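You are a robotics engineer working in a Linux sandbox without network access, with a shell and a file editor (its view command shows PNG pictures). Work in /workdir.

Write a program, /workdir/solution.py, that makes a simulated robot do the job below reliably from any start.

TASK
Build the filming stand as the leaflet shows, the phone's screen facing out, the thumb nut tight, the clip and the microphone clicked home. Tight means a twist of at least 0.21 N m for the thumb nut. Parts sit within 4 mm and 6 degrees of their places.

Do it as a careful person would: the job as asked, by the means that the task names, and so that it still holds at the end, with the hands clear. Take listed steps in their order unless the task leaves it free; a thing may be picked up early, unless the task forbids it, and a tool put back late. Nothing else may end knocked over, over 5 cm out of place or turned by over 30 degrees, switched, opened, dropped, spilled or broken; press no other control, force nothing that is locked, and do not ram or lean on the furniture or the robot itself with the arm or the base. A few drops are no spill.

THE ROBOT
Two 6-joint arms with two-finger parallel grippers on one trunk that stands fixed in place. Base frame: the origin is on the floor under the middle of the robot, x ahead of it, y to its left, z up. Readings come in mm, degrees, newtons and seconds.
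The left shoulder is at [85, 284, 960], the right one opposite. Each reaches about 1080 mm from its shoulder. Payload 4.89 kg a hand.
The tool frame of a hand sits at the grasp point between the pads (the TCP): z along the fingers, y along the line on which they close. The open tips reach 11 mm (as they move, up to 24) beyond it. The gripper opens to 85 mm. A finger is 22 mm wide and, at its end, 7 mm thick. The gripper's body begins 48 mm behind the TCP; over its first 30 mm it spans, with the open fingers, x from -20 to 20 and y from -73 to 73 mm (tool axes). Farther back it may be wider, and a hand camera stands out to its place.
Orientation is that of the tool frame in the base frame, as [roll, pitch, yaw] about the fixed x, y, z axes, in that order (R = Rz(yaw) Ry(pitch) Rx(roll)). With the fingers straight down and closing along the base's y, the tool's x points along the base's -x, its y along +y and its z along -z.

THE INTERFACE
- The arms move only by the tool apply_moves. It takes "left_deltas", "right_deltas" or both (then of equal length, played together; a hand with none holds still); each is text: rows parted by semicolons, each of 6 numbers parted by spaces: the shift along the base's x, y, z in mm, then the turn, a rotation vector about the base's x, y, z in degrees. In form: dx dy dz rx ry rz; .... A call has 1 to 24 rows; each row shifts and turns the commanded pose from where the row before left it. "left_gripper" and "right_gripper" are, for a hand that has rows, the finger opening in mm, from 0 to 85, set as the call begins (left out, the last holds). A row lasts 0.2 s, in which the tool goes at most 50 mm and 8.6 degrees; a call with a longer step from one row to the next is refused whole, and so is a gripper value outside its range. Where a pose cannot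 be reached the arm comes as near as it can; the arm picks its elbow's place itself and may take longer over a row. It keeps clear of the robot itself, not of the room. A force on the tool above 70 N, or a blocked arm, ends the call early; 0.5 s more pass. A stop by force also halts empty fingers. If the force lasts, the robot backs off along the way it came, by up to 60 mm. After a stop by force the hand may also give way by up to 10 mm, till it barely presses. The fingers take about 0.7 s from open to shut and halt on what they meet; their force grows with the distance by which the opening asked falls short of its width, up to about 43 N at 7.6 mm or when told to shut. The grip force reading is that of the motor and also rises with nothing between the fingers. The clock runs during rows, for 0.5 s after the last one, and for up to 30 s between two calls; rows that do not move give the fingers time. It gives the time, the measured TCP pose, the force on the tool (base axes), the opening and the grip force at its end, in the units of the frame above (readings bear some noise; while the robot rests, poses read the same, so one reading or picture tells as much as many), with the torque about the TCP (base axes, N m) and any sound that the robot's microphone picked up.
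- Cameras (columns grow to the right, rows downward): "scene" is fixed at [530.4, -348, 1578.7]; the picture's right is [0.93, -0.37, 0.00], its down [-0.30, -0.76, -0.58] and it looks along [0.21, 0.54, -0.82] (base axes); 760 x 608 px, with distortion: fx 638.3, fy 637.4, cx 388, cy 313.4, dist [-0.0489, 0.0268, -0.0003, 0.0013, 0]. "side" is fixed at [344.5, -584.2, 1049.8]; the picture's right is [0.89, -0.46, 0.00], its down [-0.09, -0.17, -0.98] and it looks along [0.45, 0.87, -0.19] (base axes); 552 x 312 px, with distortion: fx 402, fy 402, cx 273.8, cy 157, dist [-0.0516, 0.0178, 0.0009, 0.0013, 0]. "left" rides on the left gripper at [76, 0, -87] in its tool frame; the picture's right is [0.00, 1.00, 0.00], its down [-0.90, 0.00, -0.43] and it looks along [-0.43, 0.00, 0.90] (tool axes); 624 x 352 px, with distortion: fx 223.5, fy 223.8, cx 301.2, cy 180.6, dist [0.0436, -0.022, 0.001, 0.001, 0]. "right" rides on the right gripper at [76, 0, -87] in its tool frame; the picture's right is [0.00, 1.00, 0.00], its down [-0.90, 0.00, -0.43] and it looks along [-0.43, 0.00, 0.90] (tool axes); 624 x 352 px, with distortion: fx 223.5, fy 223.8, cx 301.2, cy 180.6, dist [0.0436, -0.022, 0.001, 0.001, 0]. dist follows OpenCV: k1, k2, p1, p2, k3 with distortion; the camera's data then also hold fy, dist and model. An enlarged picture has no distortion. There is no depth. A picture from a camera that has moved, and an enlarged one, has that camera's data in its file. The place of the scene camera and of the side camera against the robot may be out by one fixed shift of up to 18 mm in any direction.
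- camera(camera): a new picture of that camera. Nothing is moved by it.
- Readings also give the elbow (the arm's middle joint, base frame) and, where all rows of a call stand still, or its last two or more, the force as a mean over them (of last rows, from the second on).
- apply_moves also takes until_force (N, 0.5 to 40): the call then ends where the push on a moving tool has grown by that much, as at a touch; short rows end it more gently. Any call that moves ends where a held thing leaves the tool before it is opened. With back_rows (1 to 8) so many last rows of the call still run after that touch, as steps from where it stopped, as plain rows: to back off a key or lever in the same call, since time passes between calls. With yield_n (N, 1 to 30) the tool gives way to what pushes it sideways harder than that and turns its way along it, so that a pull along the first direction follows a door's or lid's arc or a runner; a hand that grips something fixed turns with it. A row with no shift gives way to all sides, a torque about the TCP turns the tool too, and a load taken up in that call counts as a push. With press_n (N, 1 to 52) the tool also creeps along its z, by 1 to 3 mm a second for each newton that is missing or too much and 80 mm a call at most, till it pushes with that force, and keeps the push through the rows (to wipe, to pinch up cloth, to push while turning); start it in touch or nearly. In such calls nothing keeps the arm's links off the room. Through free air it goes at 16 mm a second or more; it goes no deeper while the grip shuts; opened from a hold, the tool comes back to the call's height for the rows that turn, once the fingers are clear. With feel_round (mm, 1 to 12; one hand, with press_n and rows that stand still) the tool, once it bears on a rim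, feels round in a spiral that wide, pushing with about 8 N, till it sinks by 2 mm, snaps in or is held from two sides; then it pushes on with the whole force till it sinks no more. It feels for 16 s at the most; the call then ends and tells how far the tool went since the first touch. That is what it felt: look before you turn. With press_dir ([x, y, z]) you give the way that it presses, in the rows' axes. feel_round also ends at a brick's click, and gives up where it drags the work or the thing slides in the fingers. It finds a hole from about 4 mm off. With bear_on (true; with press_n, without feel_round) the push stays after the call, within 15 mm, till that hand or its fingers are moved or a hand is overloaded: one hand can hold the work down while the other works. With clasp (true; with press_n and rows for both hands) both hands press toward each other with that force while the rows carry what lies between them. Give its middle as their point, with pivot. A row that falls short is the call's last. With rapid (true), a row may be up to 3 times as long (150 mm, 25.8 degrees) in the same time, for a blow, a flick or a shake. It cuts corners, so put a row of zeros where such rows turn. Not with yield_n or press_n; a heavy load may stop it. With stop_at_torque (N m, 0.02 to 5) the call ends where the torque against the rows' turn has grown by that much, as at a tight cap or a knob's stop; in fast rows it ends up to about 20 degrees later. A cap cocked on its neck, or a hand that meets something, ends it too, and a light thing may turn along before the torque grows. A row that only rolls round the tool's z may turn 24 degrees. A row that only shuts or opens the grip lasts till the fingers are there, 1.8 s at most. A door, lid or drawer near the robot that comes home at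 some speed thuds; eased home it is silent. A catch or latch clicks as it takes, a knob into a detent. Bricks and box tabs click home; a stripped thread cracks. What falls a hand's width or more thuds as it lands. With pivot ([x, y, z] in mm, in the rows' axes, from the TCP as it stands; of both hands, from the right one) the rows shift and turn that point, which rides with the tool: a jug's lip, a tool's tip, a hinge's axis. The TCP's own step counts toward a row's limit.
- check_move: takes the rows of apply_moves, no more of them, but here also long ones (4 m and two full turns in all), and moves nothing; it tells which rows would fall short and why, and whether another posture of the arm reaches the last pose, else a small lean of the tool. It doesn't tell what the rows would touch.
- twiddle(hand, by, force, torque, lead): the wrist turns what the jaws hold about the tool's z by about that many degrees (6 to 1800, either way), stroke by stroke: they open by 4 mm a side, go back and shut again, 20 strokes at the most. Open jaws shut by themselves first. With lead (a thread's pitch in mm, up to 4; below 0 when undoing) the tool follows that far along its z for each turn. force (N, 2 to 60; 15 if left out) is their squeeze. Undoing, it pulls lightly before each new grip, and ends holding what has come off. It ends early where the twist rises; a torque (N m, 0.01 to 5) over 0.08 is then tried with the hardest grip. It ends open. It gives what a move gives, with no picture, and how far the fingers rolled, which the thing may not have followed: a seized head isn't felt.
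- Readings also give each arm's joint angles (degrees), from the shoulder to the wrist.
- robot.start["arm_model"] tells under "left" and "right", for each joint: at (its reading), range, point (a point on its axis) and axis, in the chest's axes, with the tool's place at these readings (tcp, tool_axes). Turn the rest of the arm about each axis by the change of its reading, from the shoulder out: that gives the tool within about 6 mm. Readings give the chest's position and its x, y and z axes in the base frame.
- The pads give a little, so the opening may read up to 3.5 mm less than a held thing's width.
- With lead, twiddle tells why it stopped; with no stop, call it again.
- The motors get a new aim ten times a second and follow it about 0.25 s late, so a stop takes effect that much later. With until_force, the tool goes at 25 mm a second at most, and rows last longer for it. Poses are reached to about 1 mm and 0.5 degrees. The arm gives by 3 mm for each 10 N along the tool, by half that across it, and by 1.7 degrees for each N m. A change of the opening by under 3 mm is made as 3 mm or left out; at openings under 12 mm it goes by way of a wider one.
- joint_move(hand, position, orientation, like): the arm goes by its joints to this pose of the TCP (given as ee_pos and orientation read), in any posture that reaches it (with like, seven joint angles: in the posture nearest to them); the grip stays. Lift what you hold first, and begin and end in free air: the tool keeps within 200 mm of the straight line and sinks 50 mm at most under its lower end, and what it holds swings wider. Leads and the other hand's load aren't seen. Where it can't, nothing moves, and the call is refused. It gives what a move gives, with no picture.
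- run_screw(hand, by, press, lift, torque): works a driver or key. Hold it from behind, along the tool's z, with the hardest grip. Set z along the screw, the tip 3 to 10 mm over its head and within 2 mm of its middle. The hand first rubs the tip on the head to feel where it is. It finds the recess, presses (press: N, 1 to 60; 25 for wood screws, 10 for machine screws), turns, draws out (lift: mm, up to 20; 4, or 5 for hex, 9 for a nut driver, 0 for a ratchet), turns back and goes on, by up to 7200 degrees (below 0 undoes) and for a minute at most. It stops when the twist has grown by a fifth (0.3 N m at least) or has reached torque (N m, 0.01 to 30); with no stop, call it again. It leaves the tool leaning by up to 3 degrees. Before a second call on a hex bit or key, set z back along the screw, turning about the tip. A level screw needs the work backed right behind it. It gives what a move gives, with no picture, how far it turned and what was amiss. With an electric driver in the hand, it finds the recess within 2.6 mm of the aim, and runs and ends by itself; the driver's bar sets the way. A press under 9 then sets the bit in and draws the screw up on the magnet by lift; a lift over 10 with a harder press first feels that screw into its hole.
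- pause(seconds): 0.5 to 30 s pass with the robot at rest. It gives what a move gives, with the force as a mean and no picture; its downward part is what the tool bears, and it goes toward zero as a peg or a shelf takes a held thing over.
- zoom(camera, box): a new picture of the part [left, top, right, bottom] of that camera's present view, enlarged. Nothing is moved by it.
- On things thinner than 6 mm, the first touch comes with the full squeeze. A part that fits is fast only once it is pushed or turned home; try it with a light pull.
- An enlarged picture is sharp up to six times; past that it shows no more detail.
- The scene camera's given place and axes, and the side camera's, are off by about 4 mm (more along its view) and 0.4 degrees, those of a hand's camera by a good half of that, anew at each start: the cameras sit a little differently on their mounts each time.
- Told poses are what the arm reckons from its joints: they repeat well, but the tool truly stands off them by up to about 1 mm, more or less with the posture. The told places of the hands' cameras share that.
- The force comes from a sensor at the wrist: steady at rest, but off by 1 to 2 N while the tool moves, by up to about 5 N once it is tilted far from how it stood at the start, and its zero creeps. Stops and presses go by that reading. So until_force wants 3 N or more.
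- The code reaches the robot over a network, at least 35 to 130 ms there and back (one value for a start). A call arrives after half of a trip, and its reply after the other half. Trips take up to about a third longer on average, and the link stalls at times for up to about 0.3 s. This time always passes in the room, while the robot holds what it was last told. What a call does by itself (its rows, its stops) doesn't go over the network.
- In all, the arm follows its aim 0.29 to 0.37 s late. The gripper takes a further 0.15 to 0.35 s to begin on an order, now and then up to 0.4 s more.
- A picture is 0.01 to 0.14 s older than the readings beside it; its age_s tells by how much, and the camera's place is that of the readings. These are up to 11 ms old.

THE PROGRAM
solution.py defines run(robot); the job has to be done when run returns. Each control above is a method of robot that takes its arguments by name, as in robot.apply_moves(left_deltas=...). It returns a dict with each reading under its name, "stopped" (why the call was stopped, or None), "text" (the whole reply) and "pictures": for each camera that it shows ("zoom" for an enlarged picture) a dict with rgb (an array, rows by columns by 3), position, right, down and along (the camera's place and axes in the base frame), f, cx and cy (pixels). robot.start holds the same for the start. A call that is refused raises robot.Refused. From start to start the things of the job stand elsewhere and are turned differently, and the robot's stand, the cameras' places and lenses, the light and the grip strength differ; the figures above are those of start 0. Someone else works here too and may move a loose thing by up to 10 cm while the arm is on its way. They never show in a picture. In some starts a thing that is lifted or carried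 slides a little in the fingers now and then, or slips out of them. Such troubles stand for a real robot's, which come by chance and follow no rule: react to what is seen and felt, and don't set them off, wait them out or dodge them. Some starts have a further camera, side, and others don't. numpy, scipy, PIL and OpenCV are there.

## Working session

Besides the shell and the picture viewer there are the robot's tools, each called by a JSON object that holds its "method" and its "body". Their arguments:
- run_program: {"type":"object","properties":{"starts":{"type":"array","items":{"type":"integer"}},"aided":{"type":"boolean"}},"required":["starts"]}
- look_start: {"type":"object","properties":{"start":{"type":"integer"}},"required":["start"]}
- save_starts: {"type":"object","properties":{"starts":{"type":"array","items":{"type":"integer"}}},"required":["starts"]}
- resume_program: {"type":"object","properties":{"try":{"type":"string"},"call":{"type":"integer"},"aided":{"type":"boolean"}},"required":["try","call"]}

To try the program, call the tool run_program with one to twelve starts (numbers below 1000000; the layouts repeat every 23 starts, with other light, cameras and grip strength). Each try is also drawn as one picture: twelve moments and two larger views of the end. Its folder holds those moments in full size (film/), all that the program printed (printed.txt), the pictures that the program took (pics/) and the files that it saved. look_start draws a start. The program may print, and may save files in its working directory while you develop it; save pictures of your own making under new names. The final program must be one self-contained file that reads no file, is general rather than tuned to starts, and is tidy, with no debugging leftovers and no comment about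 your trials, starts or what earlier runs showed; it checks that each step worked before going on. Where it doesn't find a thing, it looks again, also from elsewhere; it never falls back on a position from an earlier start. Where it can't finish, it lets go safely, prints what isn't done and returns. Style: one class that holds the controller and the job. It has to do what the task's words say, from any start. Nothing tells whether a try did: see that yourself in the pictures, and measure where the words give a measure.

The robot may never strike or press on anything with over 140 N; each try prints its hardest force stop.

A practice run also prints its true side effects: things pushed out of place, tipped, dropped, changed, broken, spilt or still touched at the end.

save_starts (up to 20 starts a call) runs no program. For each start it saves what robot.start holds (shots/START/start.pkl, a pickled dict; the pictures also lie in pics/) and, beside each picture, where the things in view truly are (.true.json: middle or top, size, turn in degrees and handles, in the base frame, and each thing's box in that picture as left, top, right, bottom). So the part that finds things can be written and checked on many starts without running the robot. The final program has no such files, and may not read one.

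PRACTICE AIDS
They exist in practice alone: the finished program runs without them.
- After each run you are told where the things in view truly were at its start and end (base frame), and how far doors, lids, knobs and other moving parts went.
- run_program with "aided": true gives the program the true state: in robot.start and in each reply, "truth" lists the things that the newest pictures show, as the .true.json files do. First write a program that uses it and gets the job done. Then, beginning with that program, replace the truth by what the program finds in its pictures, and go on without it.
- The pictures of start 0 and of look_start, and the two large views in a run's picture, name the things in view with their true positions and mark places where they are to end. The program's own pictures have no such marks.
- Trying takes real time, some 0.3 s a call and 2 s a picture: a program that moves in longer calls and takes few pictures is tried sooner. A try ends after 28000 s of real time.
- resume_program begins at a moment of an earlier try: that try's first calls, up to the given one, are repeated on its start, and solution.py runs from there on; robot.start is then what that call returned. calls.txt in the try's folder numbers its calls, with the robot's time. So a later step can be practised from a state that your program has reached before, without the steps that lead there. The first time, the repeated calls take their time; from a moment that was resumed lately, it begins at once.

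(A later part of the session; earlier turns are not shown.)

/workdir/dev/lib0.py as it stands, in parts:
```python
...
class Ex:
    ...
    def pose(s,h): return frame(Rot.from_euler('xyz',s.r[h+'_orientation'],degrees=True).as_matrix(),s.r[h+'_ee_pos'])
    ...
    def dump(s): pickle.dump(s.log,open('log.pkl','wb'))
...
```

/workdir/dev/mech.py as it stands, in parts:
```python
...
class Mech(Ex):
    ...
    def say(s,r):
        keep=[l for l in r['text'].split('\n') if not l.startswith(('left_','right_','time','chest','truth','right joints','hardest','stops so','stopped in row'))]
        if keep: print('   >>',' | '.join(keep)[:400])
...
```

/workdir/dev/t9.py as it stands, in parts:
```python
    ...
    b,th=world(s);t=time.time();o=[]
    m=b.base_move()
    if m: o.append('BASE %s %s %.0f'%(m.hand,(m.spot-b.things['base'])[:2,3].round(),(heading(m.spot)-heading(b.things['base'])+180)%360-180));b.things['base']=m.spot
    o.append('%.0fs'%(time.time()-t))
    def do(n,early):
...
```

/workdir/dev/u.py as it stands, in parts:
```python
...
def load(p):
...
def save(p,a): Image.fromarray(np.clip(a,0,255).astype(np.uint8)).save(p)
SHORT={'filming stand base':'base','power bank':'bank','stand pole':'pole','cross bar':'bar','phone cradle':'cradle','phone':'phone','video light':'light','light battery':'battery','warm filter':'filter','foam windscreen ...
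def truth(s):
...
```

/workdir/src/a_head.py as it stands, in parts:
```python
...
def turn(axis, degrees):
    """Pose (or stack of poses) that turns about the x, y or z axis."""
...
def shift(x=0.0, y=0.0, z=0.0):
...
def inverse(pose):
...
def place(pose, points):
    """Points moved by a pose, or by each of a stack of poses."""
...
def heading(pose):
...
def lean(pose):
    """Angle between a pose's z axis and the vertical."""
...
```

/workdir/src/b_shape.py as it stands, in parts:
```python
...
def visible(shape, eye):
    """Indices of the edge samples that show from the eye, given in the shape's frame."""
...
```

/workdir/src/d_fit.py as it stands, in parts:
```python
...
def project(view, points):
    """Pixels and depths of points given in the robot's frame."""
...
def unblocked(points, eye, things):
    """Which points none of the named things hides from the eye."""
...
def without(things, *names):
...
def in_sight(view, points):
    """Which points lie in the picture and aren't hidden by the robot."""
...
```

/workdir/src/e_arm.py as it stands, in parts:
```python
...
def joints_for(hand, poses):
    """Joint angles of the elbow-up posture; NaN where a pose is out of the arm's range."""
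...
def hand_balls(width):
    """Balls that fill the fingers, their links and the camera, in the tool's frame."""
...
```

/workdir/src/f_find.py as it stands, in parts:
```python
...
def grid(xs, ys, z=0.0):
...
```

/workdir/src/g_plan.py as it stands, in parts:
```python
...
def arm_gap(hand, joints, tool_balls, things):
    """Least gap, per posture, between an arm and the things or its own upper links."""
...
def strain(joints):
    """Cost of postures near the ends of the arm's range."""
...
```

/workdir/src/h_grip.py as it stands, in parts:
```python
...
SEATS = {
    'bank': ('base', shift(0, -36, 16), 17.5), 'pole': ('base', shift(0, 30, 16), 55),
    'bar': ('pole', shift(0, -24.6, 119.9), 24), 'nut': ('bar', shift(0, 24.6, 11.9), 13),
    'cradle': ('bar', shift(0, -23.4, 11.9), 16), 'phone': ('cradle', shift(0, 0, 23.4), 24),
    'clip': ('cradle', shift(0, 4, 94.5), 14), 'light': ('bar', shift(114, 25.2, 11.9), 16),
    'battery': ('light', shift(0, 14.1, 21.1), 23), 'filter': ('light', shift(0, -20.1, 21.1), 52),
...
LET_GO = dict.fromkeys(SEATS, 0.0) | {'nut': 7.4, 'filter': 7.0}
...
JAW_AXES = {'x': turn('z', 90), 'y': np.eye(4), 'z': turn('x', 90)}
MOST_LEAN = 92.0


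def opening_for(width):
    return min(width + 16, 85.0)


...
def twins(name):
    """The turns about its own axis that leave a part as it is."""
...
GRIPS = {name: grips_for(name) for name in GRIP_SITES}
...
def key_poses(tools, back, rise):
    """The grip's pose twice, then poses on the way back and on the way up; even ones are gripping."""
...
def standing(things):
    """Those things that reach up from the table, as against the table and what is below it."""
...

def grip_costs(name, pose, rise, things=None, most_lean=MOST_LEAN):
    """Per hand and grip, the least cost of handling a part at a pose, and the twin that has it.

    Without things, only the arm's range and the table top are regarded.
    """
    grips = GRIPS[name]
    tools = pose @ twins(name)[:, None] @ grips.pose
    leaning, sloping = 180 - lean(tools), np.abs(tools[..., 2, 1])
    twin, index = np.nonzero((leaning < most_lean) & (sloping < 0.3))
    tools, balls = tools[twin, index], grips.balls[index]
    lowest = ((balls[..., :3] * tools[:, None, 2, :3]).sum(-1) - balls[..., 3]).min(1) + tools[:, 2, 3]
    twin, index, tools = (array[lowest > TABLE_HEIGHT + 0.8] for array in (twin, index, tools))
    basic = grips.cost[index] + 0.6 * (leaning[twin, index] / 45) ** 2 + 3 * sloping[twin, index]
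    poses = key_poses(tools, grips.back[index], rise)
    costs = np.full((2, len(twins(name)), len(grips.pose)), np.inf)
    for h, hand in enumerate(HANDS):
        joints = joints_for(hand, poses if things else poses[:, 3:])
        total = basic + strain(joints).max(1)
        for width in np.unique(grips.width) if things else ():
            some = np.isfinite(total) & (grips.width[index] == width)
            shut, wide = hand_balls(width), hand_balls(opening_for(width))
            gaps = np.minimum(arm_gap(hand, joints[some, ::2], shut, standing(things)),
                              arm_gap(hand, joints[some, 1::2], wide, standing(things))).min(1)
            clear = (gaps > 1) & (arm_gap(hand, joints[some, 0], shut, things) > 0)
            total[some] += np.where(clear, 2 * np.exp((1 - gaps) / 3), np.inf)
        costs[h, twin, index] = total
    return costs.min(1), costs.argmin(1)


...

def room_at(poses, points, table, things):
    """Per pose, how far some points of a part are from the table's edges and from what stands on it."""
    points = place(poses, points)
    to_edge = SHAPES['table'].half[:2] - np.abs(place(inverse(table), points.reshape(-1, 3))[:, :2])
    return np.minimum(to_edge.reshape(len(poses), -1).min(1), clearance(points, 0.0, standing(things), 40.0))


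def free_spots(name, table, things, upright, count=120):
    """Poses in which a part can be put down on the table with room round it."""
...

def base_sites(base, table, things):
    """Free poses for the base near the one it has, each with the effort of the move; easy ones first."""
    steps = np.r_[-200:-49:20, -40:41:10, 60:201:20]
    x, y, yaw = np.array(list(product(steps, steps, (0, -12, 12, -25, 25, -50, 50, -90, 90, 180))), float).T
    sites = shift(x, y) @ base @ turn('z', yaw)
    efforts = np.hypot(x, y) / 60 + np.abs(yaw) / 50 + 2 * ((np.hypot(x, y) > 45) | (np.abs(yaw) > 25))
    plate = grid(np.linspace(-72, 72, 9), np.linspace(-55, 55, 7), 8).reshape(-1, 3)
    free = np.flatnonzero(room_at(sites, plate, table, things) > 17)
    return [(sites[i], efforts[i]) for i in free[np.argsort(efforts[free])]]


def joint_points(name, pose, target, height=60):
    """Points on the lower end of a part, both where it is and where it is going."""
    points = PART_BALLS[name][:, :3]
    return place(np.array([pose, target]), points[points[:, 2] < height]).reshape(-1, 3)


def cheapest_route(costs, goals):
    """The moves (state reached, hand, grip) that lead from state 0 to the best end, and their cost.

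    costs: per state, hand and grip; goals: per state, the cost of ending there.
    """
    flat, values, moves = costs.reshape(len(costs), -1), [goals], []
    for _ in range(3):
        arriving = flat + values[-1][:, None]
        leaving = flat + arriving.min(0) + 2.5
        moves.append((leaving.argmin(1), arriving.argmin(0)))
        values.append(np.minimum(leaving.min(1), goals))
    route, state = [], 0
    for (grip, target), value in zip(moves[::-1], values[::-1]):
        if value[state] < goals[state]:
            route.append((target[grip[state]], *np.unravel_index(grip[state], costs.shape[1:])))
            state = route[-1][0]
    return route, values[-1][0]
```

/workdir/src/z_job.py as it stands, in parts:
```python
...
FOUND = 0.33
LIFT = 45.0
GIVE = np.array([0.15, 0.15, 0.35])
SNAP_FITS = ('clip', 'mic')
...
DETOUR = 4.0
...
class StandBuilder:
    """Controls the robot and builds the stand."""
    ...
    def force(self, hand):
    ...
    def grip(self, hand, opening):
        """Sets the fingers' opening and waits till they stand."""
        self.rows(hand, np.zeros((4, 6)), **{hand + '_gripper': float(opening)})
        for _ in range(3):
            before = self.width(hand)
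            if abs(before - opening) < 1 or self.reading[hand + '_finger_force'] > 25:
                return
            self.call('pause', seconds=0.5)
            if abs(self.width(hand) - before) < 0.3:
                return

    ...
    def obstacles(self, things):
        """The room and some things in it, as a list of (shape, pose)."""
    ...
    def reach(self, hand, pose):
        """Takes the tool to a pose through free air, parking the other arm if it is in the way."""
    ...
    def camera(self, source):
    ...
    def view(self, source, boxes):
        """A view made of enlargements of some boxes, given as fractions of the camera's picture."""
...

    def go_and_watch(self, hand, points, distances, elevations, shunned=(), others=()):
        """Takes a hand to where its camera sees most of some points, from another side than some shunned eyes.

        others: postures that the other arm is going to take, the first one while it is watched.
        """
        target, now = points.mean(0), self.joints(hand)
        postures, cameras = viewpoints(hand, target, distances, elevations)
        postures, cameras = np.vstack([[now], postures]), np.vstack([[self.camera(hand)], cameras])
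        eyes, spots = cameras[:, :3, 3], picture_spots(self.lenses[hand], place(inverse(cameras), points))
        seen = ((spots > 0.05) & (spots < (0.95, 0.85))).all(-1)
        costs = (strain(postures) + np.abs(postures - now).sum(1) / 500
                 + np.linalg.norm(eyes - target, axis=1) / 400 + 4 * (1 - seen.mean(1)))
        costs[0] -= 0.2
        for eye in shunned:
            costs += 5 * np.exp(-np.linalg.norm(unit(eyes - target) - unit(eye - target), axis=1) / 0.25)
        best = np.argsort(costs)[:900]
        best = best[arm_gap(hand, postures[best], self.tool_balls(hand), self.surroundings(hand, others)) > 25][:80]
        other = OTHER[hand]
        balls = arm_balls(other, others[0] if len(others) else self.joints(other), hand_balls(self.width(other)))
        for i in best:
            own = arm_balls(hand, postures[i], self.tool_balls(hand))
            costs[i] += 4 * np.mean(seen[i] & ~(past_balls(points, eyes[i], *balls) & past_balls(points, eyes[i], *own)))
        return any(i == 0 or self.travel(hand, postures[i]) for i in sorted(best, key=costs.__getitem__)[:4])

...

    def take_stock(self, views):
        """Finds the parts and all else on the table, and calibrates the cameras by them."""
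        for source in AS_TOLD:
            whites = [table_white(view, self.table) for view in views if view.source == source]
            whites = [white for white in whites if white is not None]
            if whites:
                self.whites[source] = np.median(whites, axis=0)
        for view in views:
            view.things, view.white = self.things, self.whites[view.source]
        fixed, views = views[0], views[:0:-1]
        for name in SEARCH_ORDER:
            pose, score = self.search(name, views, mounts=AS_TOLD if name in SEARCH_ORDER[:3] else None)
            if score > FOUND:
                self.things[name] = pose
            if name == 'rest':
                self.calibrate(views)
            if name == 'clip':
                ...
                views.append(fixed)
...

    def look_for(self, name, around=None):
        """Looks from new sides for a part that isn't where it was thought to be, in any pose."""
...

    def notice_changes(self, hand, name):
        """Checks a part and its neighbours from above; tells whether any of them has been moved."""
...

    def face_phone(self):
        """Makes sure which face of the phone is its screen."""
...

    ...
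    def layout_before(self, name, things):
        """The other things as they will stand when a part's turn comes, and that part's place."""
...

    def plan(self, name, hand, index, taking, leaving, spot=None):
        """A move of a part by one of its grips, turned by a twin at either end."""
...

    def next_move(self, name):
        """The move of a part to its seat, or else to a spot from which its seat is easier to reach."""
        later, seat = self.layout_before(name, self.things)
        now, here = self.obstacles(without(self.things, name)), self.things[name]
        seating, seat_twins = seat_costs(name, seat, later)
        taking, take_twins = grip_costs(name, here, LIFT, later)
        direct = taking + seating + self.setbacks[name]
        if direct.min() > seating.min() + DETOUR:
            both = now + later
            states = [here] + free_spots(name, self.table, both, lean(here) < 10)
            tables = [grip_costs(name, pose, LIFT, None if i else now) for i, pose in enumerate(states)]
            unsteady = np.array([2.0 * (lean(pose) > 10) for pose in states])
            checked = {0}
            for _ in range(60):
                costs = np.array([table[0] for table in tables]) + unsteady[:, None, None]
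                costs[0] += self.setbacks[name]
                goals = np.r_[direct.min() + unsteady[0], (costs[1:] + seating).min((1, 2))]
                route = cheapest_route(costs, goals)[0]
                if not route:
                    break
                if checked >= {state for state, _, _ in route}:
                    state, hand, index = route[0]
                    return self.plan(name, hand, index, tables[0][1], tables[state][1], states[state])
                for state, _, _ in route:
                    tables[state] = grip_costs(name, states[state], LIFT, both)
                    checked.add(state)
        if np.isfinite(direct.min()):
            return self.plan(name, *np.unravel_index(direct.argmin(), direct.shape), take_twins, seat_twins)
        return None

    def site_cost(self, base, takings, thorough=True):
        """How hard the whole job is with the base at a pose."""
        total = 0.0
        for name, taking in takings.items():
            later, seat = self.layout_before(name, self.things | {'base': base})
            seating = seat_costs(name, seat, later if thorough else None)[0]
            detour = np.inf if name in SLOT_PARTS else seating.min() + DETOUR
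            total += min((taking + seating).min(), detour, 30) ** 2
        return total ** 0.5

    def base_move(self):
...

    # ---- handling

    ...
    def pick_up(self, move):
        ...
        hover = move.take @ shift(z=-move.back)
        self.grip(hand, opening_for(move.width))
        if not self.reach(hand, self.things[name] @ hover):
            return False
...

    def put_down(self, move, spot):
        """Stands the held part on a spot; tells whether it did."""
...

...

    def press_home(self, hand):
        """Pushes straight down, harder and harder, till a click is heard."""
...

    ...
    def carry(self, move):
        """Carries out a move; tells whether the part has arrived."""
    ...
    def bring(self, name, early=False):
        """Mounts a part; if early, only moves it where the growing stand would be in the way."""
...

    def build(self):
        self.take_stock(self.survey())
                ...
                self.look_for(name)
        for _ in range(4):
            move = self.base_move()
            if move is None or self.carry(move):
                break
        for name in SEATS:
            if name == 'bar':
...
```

```bash
cd /workdir && python - <<'EOF'
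p='src/h_grip.py'; s=open(p).read()
s=s.replace('''def opening_for(width):
    return min(width + 16, 85.0)
''','''def opening_for(width, skew=0.0):
    return min(width + 16 + 0.7 * abs(skew), 85.0)
''')
a=s.index("def grip_costs"); b=s.index("def room_at")
s=s[:a]+'''def grip_options(name, pose, rise, things=None, most_lean=MOST_LEAN, skews=(0,)):
    """Per hand and grip, the best way to handle a part at a pose: cost, tool pose in the part's frame, skew.

    A skewed hand leans sideways and tips the part into line as it closes.
    Without things, only the arm's range and the table top are regarded.
    """
    grips, count = GRIPS[name], len(twins(name))
    square = np.tile(twins(name)[:, None] @ grips.pose, (len(skews), 1, 1, 1))
    skews = np.repeat(skews, count)
    local = square @ (shift(z=12) @ turn('x', skews) @ shift(z=-12))[:, None]
    tools = pose @ local
    leaning, sloping = 180 - lean(tools), np.abs(square[..., :3, 1] @ pose[2, :3])
    way, index = np.nonzero((leaning < most_lean) & (sloping < 0.3))
    tools, balls = tools[way, index], grips.balls[index]
    lowest = ((balls[..., :3] * tools[:, None, 2, :3]).sum(-1) - balls[..., 3]).min(1) + tools[:, 2, 3]
    way, index, tools = (array[lowest > TABLE_HEIGHT + 0.8] for array in (way, index, tools))
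    basic = grips.cost[index] + 0.6 * (leaning[way, index] / 45) ** 2 + 3 * sloping[way, index] + np.abs(skews[way]) / 12
    poses = key_poses(tools, grips.back[index], rise)
    costs = np.full((2, *local.shape[:2]), np.inf)
    for h, hand in enumerate(HANDS):
        joints = joints_for(hand, poses if things else poses[:, 3:])
        total = basic + strain(joints).max(1)
        for width, skew in product(np.unique(grips.width), np.unique(skews)) if things else ():
            some = np.isfinite(total) & (grips.width[index] == width) & (skews[way] == skew)
            shut, wide = hand_balls(width), hand_balls(opening_for(width, skew))
            gaps = np.minimum(arm_gap(hand, joints[some, ::2], shut, standing(things)),
                              arm_gap(hand, joints[some, 1::2], wide, standing(things))).min(1)
            clear = (gaps > 1) & (arm_gap(hand, joints[some, 1], wide, [*things, (SHAPES[name], pose)]) > 0.5)
            total[some] += np.where(clear, 2 * np.exp((1 - gaps) / 3), np.inf)
        costs[h, way, index] = total
    best = costs.argmin(1)
    return SimpleNamespace(cost=costs.min(1), grip=local[best, np.arange(len(grips.pose))], skew=skews[best])


def pick_options(name, pose, things):
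    """The ways to pick a part up; skewed ones are regarded only where square ones are hard."""
    options = grip_options(name, pose, LIFT, things)
    if options.cost.min() > 2.5 and name not in SLOT_PARTS:
        return grip_options(name, pose, LIFT, things, skews=(0, -10, 10, -20, 20, -30, 30))
    return options


def seat_options(name, seat, things=None):
    """The ways to mount a part; the nut has to be turned from straight above."""
    return grip_options(name, seat @ shift(z=LET_GO[name]), SEATS[name][2] + 20 - LET_GO[name], things,
                        5 if name == 'nut' else MOST_LEAN)


def plan_move(name, hand, index, taking, leaving, spot=None):
    """A move of a part, by one hand and grip, to a spot on the table or else to its seat."""
    width = GRIPS[name].width[index]
    return SimpleNamespace(
        name=name, hand=HANDS[hand], index=index, width=width, opening=opening_for(width, taking.skew[hand, index]),
        back=GRIPS[name].back[index], take=taking.grip[hand, index], leave=leaving.grip[hand, index], spot=spot,
        outdated=False)


'''+s[b:]
s=s.replace("MOST_LEAN = 92.0\n","MOST_LEAN = 92.0\nLIFT = 45.0\n")
open(p,'w').write(s)

p='src/z_job.py'; s=open(p).read()
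s=s.replace("LIFT = 45.0\n","")
a=s.index("    def plan(self"); b=s.index("    # ---- handling")
s=s[:a]+'''    def next_move(self, name):
        """The move of a part to its seat, or else to a spot from which its seat is easier to reach."""
        later, seat = self.layout_before(name, self.things)
        now, here = self.obstacles(without(self.things, name)), self.things[name]
        taking, seating = pick_options(name, here, later), seat_options(name, seat, later)
        direct = taking.cost + seating.cost + self.setbacks[name]
        if direct.min() > seating.cost.min() + DETOUR:
            spots = [here] + free_spots(name, self.table, now + later, lean(here) < 10)
            options = [pick_options(name, here, now)] + [grip_options(name, spot, LIFT) for spot in spots[1:]]
            unsteady, checked = np.array([1.0 * (lean(spot) > 10) for spot in spots]), {0}
            for _ in range(40):
                costs = np.array([option.cost for option in options]) + unsteady[:, None, None]
                costs[0] += self.setbacks[name]
                route = cheapest_route(costs, np.r_[direct.min() + unsteady[0], (costs[1:] + seating.cost).min((1, 2))])
                unchecked = {state for state, _, _ in route} - checked
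                if not route:
                    break
                if not unchecked:
                    state, hand, index = route[0]
                    return plan_move(name, hand, index, options[0], options[state], spots[state])
                for state in unchecked:
                    options[state] = grip_options(name, spots[state], LIFT, now + later)
                checked |= unchecked
        if np.isfinite(direct.min()):
            return plan_move(name, *np.unravel_index(direct.argmin(), direct.shape), taking, seating)
        return None

    def site_cost(self, base, takings, thorough=True):
        """How hard the whole job is with the base at a pose."""
        total = 0.0
        for name, taking in takings.items():
            later, seat = self.layout_before(name, self.things | {'base': base})
            seating = seat_options(name, seat, later if thorough else None).cost
            if name in SLOT_PARTS:
                taking = pick_options(name, self.things[name], later).cost if thorough else taking
            detour = np.inf if name in SLOT_PARTS else seating.min() + DETOUR
            total += min((taking + seating).min(), detour, 30) ** 2
        return total ** 0.5

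    def base_move(self):
        """A short move of the base that brings all seats within easy reach; None if it stands well."""
        base, room = self.things['base'], self.obstacles(without(self.things, 'base'))
        takings = {name: pick_options(name, self.things[name], self.obstacles(without(self.things, name))).cost
                   for name in SEATS}
        move, least, checks = None, self.site_cost(base, takings), 0
        taking = grip_options('base', base, LIFT, room, 35)
        for site, effort in base_sites(base, self.table, room) if least > 11 else ():
            if effort + 6 > least or (checks > 10 and move):
                break
            if effort + 1 + self.site_cost(site, takings, False) < least:
                leaving, checks = grip_options('base', site, LIFT, room, 35), checks + 1
                costs = taking.cost + leaving.cost + self.setbacks['base']
                cost = effort + costs.min() + self.site_cost(site, takings)
                if cost < least:
                    choice = np.unravel_index(costs.argmin(), costs.shape)
                    move, least = plan_move('base', *choice, taking, leaving, site), cost
        return move

'''+s[b:]
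s=s.replace("""        self.grip(hand, opening_for(move.width))
        if not self.reach""","""        self.grip(hand, move.opening)
        if not self.reach""")
open(p,'w').write(s)
p='src/h_grip.py'; s=open(p).read()
s=s.replace("    return route, values[-1][0]\n","    return route\n").replace("to the best end, and their cost.","to the best end.")
open(p,'w').write(s)
EOF
cd dev; sed -i "s/m=b.base_move()/m=b.base_move();o.append('%.1f'%b.site_cost(m.spot if m else b.things['base'],{name: pick_options(name, b.things[name], b.obstacles(without(b.things, name))).cost for name in SEATS}))/" t9.py; export OMP_NUM_THREADS=1; (python t9.py 0 2 4 6 8 10 > o1.txt 2>&1 &) ; python t9.py 1 3 5 7 9 11 > o2.txt 2>&1; sleep 10; cat o1.txt o2.txt
```

```text
0 36s 6.3; BASE left [-10.  10.] 0; 12s; bank l 0/0; pole l 15/15; nut NONE; bar l 0/0; nut NONE; cradle l 15/15; phone r 15/15; clip l 0/0; light l 0/0; battery l 45/45; filter r 30/30; mic l 4/90; foam r 15/15
2 6s 3.2; 3s; bank r 0/0; pole r 0/0; bar r 0/0; nut r 0/0; cradle r 0/0; phone r 0/0; clip r 0/0; light r 0/0; battery r 0/0; filter r 4/0; mic r 4/90; foam r 0/0
4 21s 9.7; 3s; bank l 0/0; pole l 15/15; [nut r 30>[716 -26]0]; [cradle r 0>[ 680 -163]0]; [light l 15>[760 476]0]; bar l 0/0; nut l 0/0; cradle l 0/0; phone l 1/0; clip l 15/15; light l 15/15; battery l 15/15; filter r 45/45; mic l 34/60; foam l 0/0
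6 7s 7.7; 4s; bank l 0/0; pole l 0/0; bar l 0/0; nut l 0/0; cradle r 30/30; phone l 0/0; clip r 30/30; light l 0/0; battery l 60/60; filter r 46/45; mic l 35/60; foam r 0/0
8 54s 32.1; BASE left [-20.  10.] -12; 47s; bank l 15/15; pole l 60/60; nut NONE; [cradle r 30>[699 206]0]; [mic l 26>[743  88]94]; bar l 0/0; nut NONE; cradle l 15/15; phone l 0/0; clip l 15/15; light l 15/15; battery l 33/15; filter r 30/30; mic l 34/60; foam l 15/15
10 13s 4.8; 4s; bank r 0/0; pole r 0/0; [mic r 4>[ 795 -356]94]; bar r 0/0; nut r 0/0; cradle r 0/0; phone r 0/0; clip r 15/15; light r 0/0; battery r 0/0; filter r 3/0; mic r 34/60; foam r 0/0
1 30s 7.1; 3s; bank l 15/15; pole l 0/0; nut NONE; bar l 0/0; nut NONE; cradle r 15/15; phone l 0/0; clip l 0/0; light l 15/15; battery l 0/0; filter r 15/15; mic l 34/60; foam l 30/30
3 27s 8.8; BASE left [-10.  10.] 0; 16s; bank r 15/15; pole l 30/30; [nut r 30>[705 158]0]; [cradle l 30>[ 734 -205]0]; [battery l 45>[726 322]0]; bar l 0/0; nut l 0/0; cradle r 15/15; phone r 15/15; clip l 15/15; light l 0/0; battery l 0/0; filter r 45/45; mic l 34/60; foam l 30/30
5 37s 7.8; BASE left [-10.  10.] 0; 9s; bank l 0/0; pole l 0/0; nut NONE; [cradle r 30>[699 120]0]; bar l 0/0; nut NONE; cradle l 0/0; phone l 0/0; clip l 0/0; light l 15/15; battery r 15/15; filter r 30/30; mic l 49/45; foam l 15/15
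7 6s 3.3; 4s; bank r 0/0; pole r 0/0; bar r 0/0; nut r 0/0; cradle r 0/0; phone r 0/0; clip r 0/0; light r 0/0; battery r 0/0; filter r 5/0; mic r 49/45; foam r 0/0
9 12s 4.3; 4s; bank r 0/0; pole r 30/30; [mic r 4>[ 499 -921]94]; bar r 0/0; nut r 0/0; cradle r 0/0; phone r 0/0; clip r 0/0; light r 15/15; battery r 0/0; filter r 6/0; mic r 34/60; foam r 15/15
11 33s 7.0; BASE left [-40.  20.] 0; 21s; bank l 25/15; pole l 15/15; [nut l 45>[719 302]0]; bar l 0/0; nut l 0/0; cradle r 30/30; phone l 14/15; clip l 0/0; light l 15/15; battery l 15/15; filter r 16/15; mic l 19/75; foam l 15/15
```

```bash
cd /workdir && python - <<'EOF'
p='src/h_grip.py'; s=open(p).read()
a=s.index("def base_sites"); b=s.index("def joint_points")
s=s[:a]+'''def base_sites(base, table, fixed, loose):
    """Poses for the base near the one it has: the effort of each move, and the loose parts in its way."""
    steps = np.r_[-200:-49:20, -40:41:10, 60:201:20]
    x, y, yaw = np.array(list(product(steps, steps, (0, -12, 12, -25, 25, -50, 50, -90, 90, 180))), float).T
    sites = shift(x, y) @ base @ turn('z', yaw)
    efforts = np.hypot(x, y) / 60 + np.abs(yaw) / 50 + 2 * ((np.hypot(x, y) > 45) | (np.abs(yaw) > 25))
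    plate = grid(np.linspace(-72, 72, 9), np.linspace(-55, 55, 7), 8).reshape(-1, 3)
    free = room_at(sites, plate, table, fixed) > 17
    sites, efforts, names = sites[free], efforts[free], np.array(list(loose))
    blocked = np.array([room_at(sites, plate, table, [(SHAPES[name], loose[name])]) < 17 for name in names]).T
    efforts += 2.5 * blocked.sum(1)
    return [(sites[i], efforts[i], names[blocked[i]].tolist()) for i in np.argsort(efforts)]


'''+s[b:]
open(p,'w').write(s)

p='src/z_job.py'; s=open(p).read()
s=s.replace('''    def next_move(self, name):
        """The move of a part to its seat, or else to a spot from which its seat is easier to reach."""
        later, seat = self.layout_before(name, self.things)
''','''    def next_move(self, name, site=None):
        """The move of a part to its seat, or else to a spot from which its seat is easier to reach.

        With a site, the part has to make room for the base there.
        """
        later, seat = self.layout_before(name, self.things if site is None else self.things | {'base': site})
''')
s=s.replace('''        direct = taking.cost + seating.cost + self.setbacks[name]
''','''        direct = taking.cost + seating.cost + self.setbacks[name] + (0 if site is None else np.inf)
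''')
s=s.replace('''            unsteady, checked = np.array([1.0 * (lean(spot) > 10) for spot in spots]), {0}
            for _ in range(40):
                costs = np.array([option.cost for option in options]) + unsteady[:, None, None]
                costs[0] += self.setbacks[name]
                route = cheapest_route(costs, np.r_[direct.min() + unsteady[0], (costs[1:] + seating.cost).min((1, 2))])
                unchecked = {state for state, _, _ in route} - checked
                if not route:
                    break
                if not unchecked:
                    state, hand, index = route[0]
                    return plan_move(name, hand, index, options[0], options[state], spots[state])
                for state in unchecked:
                    options[state] = grip_options(name, spots[state], LIFT, now + later)
                checked |= unchecked
''','''            lying, unchecked = lean(np.array(spots)) > 10, np.arange(len(spots)) > 0
            for _ in range(60):
                costs = np.array([option.cost for option in options]) + (lying + 0.3 * unchecked)[:, None, None]
                costs[0] += self.setbacks[name]
                route = cheapest_route(costs, np.r_[direct.min() + lying[0], (costs[1:] + seating.cost).min((1, 2))])
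                if not route:
                    break
                states = [state for state, _, _ in route if unchecked[state]]
                if not states:
                    state, hand, index = route[0]
                    return plan_move(name, hand, index, options[0], options[state], spots[state])
                for state in states:
                    options[state], unchecked[state] = grip_options(name, spots[state], LIFT, now + later), False
''')
a=s.index("    def site_cost("); b=s.index("    # ---- handling")
s=s[:a]+'''    def site_cost(self, things, takings, thorough=True):
        """How hard the whole job is in a layout."""
        total = 0.0
        for name, taking in takings.items():
            later, seat = self.layout_before(name, things)
            seating = seat_options(name, seat, later if thorough else None).cost
            if name in SLOT_PARTS and thorough:
                taking = pick_options(name, things[name], later).cost
            detour = np.inf if name in SLOT_PARTS else seating.min() + DETOUR
            total += min((taking + seating).min(), detour, 30) ** 2
        return total ** 0.5

    def base_move(self, site, things):
        """The move of the base to a site among some things, and its cost."""
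        room = self.obstacles(without(things, 'base'))
        taking, leaving = (grip_options('base', pose, LIFT, room, 35) for pose in (self.things['base'], site))
        costs = taking.cost + leaving.cost + self.setbacks['base']
        return plan_move('base', *np.unravel_index(costs.argmin(), costs.shape), taking, leaving, site), costs.min()

    def choose_site(self):
        """Where the base has all seats within reach, and the parts in its way there; None if it stands well."""
        takings = {name: pick_options(name, self.things[name], self.obstacles(without(self.things, name))).cost
                   for name in SEATS}
        best, least, checks = None, self.site_cost(self.things, takings), 0
        if least < 11:
            return None
        loose = {name: self.things[name] for name in SEATS if name not in SLOT_PARTS}
        fixed = self.obstacles(without(self.things, 'base', *loose))
        for site, effort, blocking in base_sites(self.things['base'], self.table, fixed, loose)[:600]:
            if effort + 6 > least or (checks > 12 and least < 25):
                break
            things = without(self.things, *blocking) | {'base': site}
            if seat_options('nut', self.layout_before('nut', things)[1]).cost.min() > 2:
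                continue
            if effort + 1 + self.site_cost(things, takings, False) < least:
                cost, checks = effort + self.base_move(site, things)[1] + self.site_cost(things, takings), checks + 1
                if cost < least:
                    best, least = (site, blocking), cost
        return best

'''+s[b:]
s=s.replace('''        for _ in range(4):
            move = self.base_move()
            if move is None or self.carry(move):
                break
''','''        choice = self.choose_site()
        if choice:
            self.move_base(*choice)
''')
s=s.replace('''    def build(self):''','''    def move_base(self, site, blocking):
        for name in (*blocking, 'base'):
            for _ in range(4):
                move = self.base_move(site, self.things)[0] if name == 'base' else self.next_move(name, site)
                if move and self.carry(move):
                    break
            else:
                raise RuntimeError(f'the {name} could not be moved')

    def build(self):''')
open(p,'w').write(s)
EOF
cd dev; python - <<'EOF'
s=open('t9.py').read()
a=s.index("    m=b.base_move()"); b=s.index("    o.append('%.0fs'")
s=s[:a]+'''    c=b.choose_site()
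    if c:
        for n in c[1]: m=b.next_move(n,c[0]);b.things[n]=m.spot;o.append('clear '+n)
        m=b.base_move(c[0],b.things)[0];o.append('BASE %s %s %.0f'%(m.hand,(m.spot-b.things['base'])[:2,3].round(),(heading(m.spot)-heading(b.things['base'])+180)%360-180));b.things['base']=m.spot
    o.append('%.1f'%b.site_cost(b.things,{name: pick_options(name, b.things[name], b.obstacles(without(b.things, name))).cost for name in SEATS}))
'''+s[b:]
open('t9.py','w').write(s)
EOF
export OMP_NUM_THREADS=1; (python t9.py 0 8 > o1.txt 2>&1 &) ; python t9.py 1 3 5 11 > o2.txt 2>&1; sleep 1; cat o1.txt o2.txt
```

```text
0 18s BASE left [-10.  10.] 0; 6.3; 13s; bank l 0/0; pole l 15/15; [nut l 30>[922 428]0]; bar l 0/0; nut l 0/0; cradle l 15/15; phone r 15/15; clip l 0/0; light l 0/0; battery l 45/45; filter r 30/30; mic l 4/90; foam r 15/15
8 20s BASE left [-60.  10.] -12; 7.3; 15s; bank l 15/15; pole l 45/45; [mic l 26>[693 145]94]; bar l 0/0; nut l 0/0; cradle r 30/30; phone l 0/0; clip l 0/0; light l 15/15; battery l 33/15; filter r 15/15; mic l 34/60; foam l 15/15
1 7s 7.1; 3s; bank l 15/15; pole l 0/0; [nut l 30>[872 191]0]; bar l 0/0; nut l 0/0; cradle r 15/15; phone l 0/0; clip l 0/0; light l 15/15; battery l 0/0; filter r 15/15; mic l 34/60; foam l 30/30
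3 24s BASE left [-10.  10.] 0; 8.8; 17s; bank r 15/15; pole l 30/30; [nut r 30>[ 720 -117]0]; [cradle r 30>[ 772 -234]0]; [battery l 45>[740 359]0]; bar l 0/0; nut l 0/0; cradle r 15/15; phone r 15/15; clip l 15/15; light l 0/0; battery l 0/0; filter r 45/45; mic l 34/60; foam l 30/30
5 12s BASE left [-10.  10.] 0; 7.8; 6s; bank l 0/0; pole l 0/0; [nut l 15>[723 159]0]; [cradle r 30>[ 861 -157]0]; bar l 0/0; nut l 0/0; cradle r 15/15; phone l 0/0; clip l 0/0; light l 15/15; battery r 15/15; filter r 30/30; mic l 49/45; foam l 15/15
11 22s BASE left [-40.  20.] 0; 7.0; 17s; bank l 25/15; pole l 15/15; [nut l 45>[719 302]0]; bar l 0/0; nut l 0/0; cradle r 30/30; phone l 14/15; clip l 0/0; light l 15/15; battery l 15/15; filter r 16/15; mic l 19/75; foam l 15/15
```

```bash
cd /workdir && cat > dev/hooks.py <<'EOF'


# ================================================================ development hooks
import pickle, time, os, traceback
np.set_printoptions(precision=1, suppress=True, linewidth=200)
SHORT = {'filming stand base': 'base', 'power bank': 'bank', 'stand pole': 'pole', 'cross bar': 'bar', 'thumb nut': 'nut',
         'phone cradle': 'cradle', 'phone': 'phone', 'phone clip': 'clip', 'video light': 'light', 'light battery': 'battery',
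         'warm filter': 'filter', 'microphone': 'mic', 'foam windscreen': 'foam'}
LOG = open('log.txt', 'w'); T0 = time.time(); G = SimpleNamespace(depth=0, n=0, b=None, pic=0)
def log(*a): print('%4d %4.0f %4.0f ' % (G.n, time.time() - T0, G.b.reading['time']) + '  ' * G.depth + ' '.join(map(str, a)), file=LOG, flush=True)
class Spy:
    def __init__(s, r): s.r = r; s.start = r.start; s.truth = {}; s.Refused = r.Refused
    def __getattr__(s, k):
        def f(**a):
            o = getattr(s.r, k)(**a); G.n += 1
            for t in o.get('truth') or []: s.truth[SHORT.get(t['name'], t['name'])] = dict(t, call=G.n)
            keep = [l for l in o['text'].split('\n') if l and not l.startswith(('left_', 'right_', 'time', 'chest', 'truth', 'right joints', 'left joints', 'hardest', 'stops so', 'stopped in row'))]
            if keep and k != 'zoom': log('>>', k, ' | '.join(keep).replace('stopped: the force on the tool changed by as much as was asked', 'touch')[:300])
            return o
        return f
def draw(view, name, pose, im, col, err):
    shape = SHAPES[name]; pose = view.camera @ inverse(view.camera @ err) @ pose
    P = place(pose, shape.point[visible(shape, place(inverse(pose), view.camera[:3, 3]))])
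    for u in project(view, P[unblocked(P, view.camera[:3, 3], without(view.things, name)) & in_sight(view, P)])[0].clip(-1e4, 1e4):
        cv2.circle(im, tuple((u * 16).astype(int)), 11, col, -1, cv2.LINE_AA, 4)
def slim(v): return dict(source=v.source, rgb=v.rgb, camera=v.camera, f=v.f, centre=v.centre, cover=v.cover.clip(0, 6e4).astype(np.uint16), things=v.things, white=v.white)
_fit = fit
def fit(guesses, mounts=None, reach=2.5):
    errors = _fit(guesses, mounts, reach)
    import inspect
    who = inspect.stack()[1].function
    if who in ('pick_up', 'gauge', 'offset'):
        G.pic += 1; ims = []; views = []
        for item in guesses:
            t = G.b.robot.truth.get(item.name); e = ''
            if t and t['call'] > G.n - 4:
                d = place(item.pose, SHAPES[item.name].middle) - t['centre']; per = PERIODS[item.name] or 1e-9
                e = 'err %s yaw %.1f tilt %.1f/%s' % (d, (heading(item.pose) - t['yaw'] + per / 2) % per - per / 2, lean(item.pose), t['tilt'])
            log('fit%d' % G.pic, item.name, ''.join(v.source[0] for v in item.views), 'sup %.2f/%d' % (item.support, item.seen), item.change, e)
            views += [v for v in item.views if not any(v is w for w in views)]
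        for v in views:
            im = (255 * (v.rgb / 255.) ** 0.75).astype(np.uint8)
            for item, col in zip(guesses, ((0, 255, 0), (255, 0, 255))):
                if any(v is w for w in item.views): draw(v, item.name, item.pose, im, col, errors[v.source])
            ims.append(cv2.resize(im, (624, 352)) if im.shape[0] < 400 else cv2.resize(im, (440, 352)))
        if ims: cv2.imwrite('fit%03d.jpg' % G.pic, np.hstack(ims)[..., ::-1])
        pickle.dump(dict(views=[slim(v) for v in views], mounts=mounts, reach=reach, truth=dict(G.b.robot.truth),
                         guesses=[dict(name=g.name, pose=g.first, spread=g.spread, pivot=g.pivot, views=[[v is w for w in views].index(True) for v in g.views]) for g in guesses]), open('fit%03d.pkl' % G.pic, 'wb'))
    return errors
def brief(x):
    if isinstance(x, SimpleNamespace) and hasattr(x, 'take'): return '<%s %s #%d %s>' % (x.name, x.hand, x.index, 'seat' if x.spot is None else x.spot[:2, 3])
    if isinstance(x, np.ndarray): return str(x[:3, 3] if x.shape == (4, 4) else x if x.size < 7 else '..')
    if isinstance(x, (list, tuple)): return '[%d]' % len(x) if len(x) > 2 or not all(np.isscalar(v) or isinstance(v, np.ndarray) for v in x) else ' '.join(map(brief, x))
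    if isinstance(x, dict): return '{}'
    return '%.2f' % x if isinstance(x, float) else str(x)
def wrap(name, before):
    inner = getattr(StandBuilder, name)
    def outer(self, *a, **k):
        if name == 'bring' and not k:
            pickle.dump({k: v for k, v in self.__dict__.items() if k not in ('robot', 'reading')}, open('state_%s_%d.pkl' % (a[0], G.n), 'wb'))
        if before: log(name, *map(brief, a))
        G.depth += before
        try: r = inner(self, *a, **k)
        finally: G.depth -= before
        hand = self.held.hand if self.held else None
        extra = 'F %s w %.1f/%.0f' % (self.force(hand) - self.free, self.width(hand), self.reading[hand + '_finger_force']) if hand and name in ('lower', 'press_home', 'ease', 'pick_up', 'tighten') else ''
        if not before or r is False or extra: log(name, *([] if before else map(brief, a[:1])), '->', brief(r), extra)
        return r
    setattr(StandBuilder, name, outer)
for _n in ('bring', 'carry', 'pick_up', 'put_on', 'put_down', 'look_for', 'move_base', 'face_phone'): wrap(_n, 1)
for _n in ('lower', 'press_home', 'ease', 'tighten', 'offset', 'park', 'go_and_watch', 'notice_changes', 'choose_site', 'take_stock'): wrap(_n, 0)
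def run(robot):
    b = G.b = StandBuilder.__new__(StandBuilder); spy = Spy(robot)
    try:
        if RESUME:
            b.__dict__.update(pickle.load(open(RESUME, 'rb'))); b.robot = spy; b.reading = robot.pause(seconds=0.5); G.n = int(RESUME[:-4].split('_')[-1]) + 1
            for name in SEATS:
                if name not in b.mounted:
                    b.bring(name)
                    if name == UNTIL: break
        else:
            b.__init__(spy); b.run()
    except Exception: traceback.print_exc(file=LOG); print(traceback.format_exc()[-600:])
    print('mounted', len(b.mounted), 'calls', G.n, 'real %.0f' % (time.time() - T0), 'cpu %.0f' % time.process_time()); LOG.close()
EOF
cat > dev/make.py <<'EOF'
import glob,sys
s=''.join(open(f).read() for f in sorted(glob.glob('/workdir/src/[a-z]_*.py')))
if sys.argv[1]!='final':
    s+='\nRESUME=%r;UNTIL=%r\n'%(sys.argv[2] if len(sys.argv)>2 else None,sys.argv[3] if len(sys.argv)>3 else None)+open('/workdir/dev/hooks.py').read()
open('/workdir/solution.py','w').write(s);compile(s,'s','exec')
EOF
grep -n "SHORT" dev/u.py | head -2 | cut -c1-500; python dev/make.py dev
```

```text
33:SHORT={'filming stand base':'base','power bank':'bank','stand pole':'pole','cross bar':'bar','phone cradle':'cradle','phone':'phone','video light':'light','light battery':'battery','warm filter':'filter','foam windscreen':'foam','thumb nut':'nut','phone clip':'clip','microphone':'mic','slotted wooden rest':'rest'}
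37:        for t in json.load(open(f))['things']: th[SHORT.get(t['name'],t['name'])]=t
```

{"method": "run_program", "body": {"starts": [7], "aided": true}}

```text
start 7: the program ran to its end; ended at 821 s after 450 calls; force stops 0; side effects: none; picture: runs/016_start7/film.png
truly, at the start (base frame, mm): filming stand base middle [612.0, -630.0, 775.0], turned 162.0 degrees; power bank middle [346.0, -636.0, 770.0], turned 170.0 degrees; stand pole middle [544.0, -435.0, 812.0], turned 137.0 degrees; cross bar middle [656.0, -436.0, 757.0], turned -43.0 degrees; phone cradle middle [494.0, -787.0, 794.0], turned 40.0 degrees; phone middle [389.0, -741.0, 781.0], turned -121.0 degrees; video light middle [729.0, -316.0, 777.0], turned -101.0 degrees; light battery middle [807.0, -441.0, 768.0], turned -38.0 degrees; warm filter middle [422.0, -761.0, 777.0], turned -121.0 degrees; foam windscreen middle [848.0, -390.0, 763.0], turned -110.0 degrees; thumb nut middle [433.0, -539.0, 748.0], turned -17.0 degrees; phone clip middle [510.0, -515.0, 748.0], turned -30.0 degrees; microphone middle [888.0, -233.0, 752.0], turned 178.0 degrees; door lever middle [609.0, 200.0, 1021.0], turned to -0.0 degrees (shut 0.0, open 40.0); green plate middle [318.0, -948.0, 749.0], turned -135.0 degrees; cheese waffle middle [214.0, -796.0, 789.0]
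truly, at the end (base frame, mm): filming stand base middle [612.0, -630.0, 775.0], turned 162.0 degrees; power bank middle [623.0, -597.0, 786.0], turned -19.0 degrees; stand pole middle [602.0, -658.0, 828.0], turned 162.0 degrees; cross bar middle [610.0, -635.0, 893.0], turned 161.0 degrees; phone cradle middle [617.0, -612.0, 942.0], turned 162.0 degrees; phone middle [617.0, -611.0, 947.0], turned 162.0 degrees; video light middle [493.0, -623.0, 924.0], turned 161.0 degrees; light battery middle [489.0, -636.0, 937.0], turned 161.0 degrees; warm filter middle [433.0, -739.0, 777.0], turned -121.0 degrees; foam windscreen middle [848.0, -390.0, 763.0], turned -110.0 degrees; thumb nut middle [602.0, -658.0, 897.0], turned 126.0 degrees; phone clip middle [616.0, -615.0, 991.0], turned 162.0 degrees; microphone middle [888.0, -233.0, 752.0], turned 178.0 degrees; door middle [404.0, 404.0, 999.0], turned to 0.0 degrees (shut 0.0, open 100.0); door lever middle [609.0, 200.0, 1021.0], turned to -0.0 degrees (shut 0.0, open 40.0); slotted wooden rest middle [406.0, -751.0, 751.0], turned -121.0 degrees
truly, parts that move: door lever turns from 0 (shut) to 40 (open) degrees: -0 at the start, -0 to -0 on the way, -0 at the end; door turns from 0 (shut) to 100 (open) degrees: 0 at the start, 0 to 0 on the way, 0 at the end
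Stopped: the filter would not go on. Not mounted: filter, mic, foam
mounted 9 calls 450 real 890 cpu 67
```

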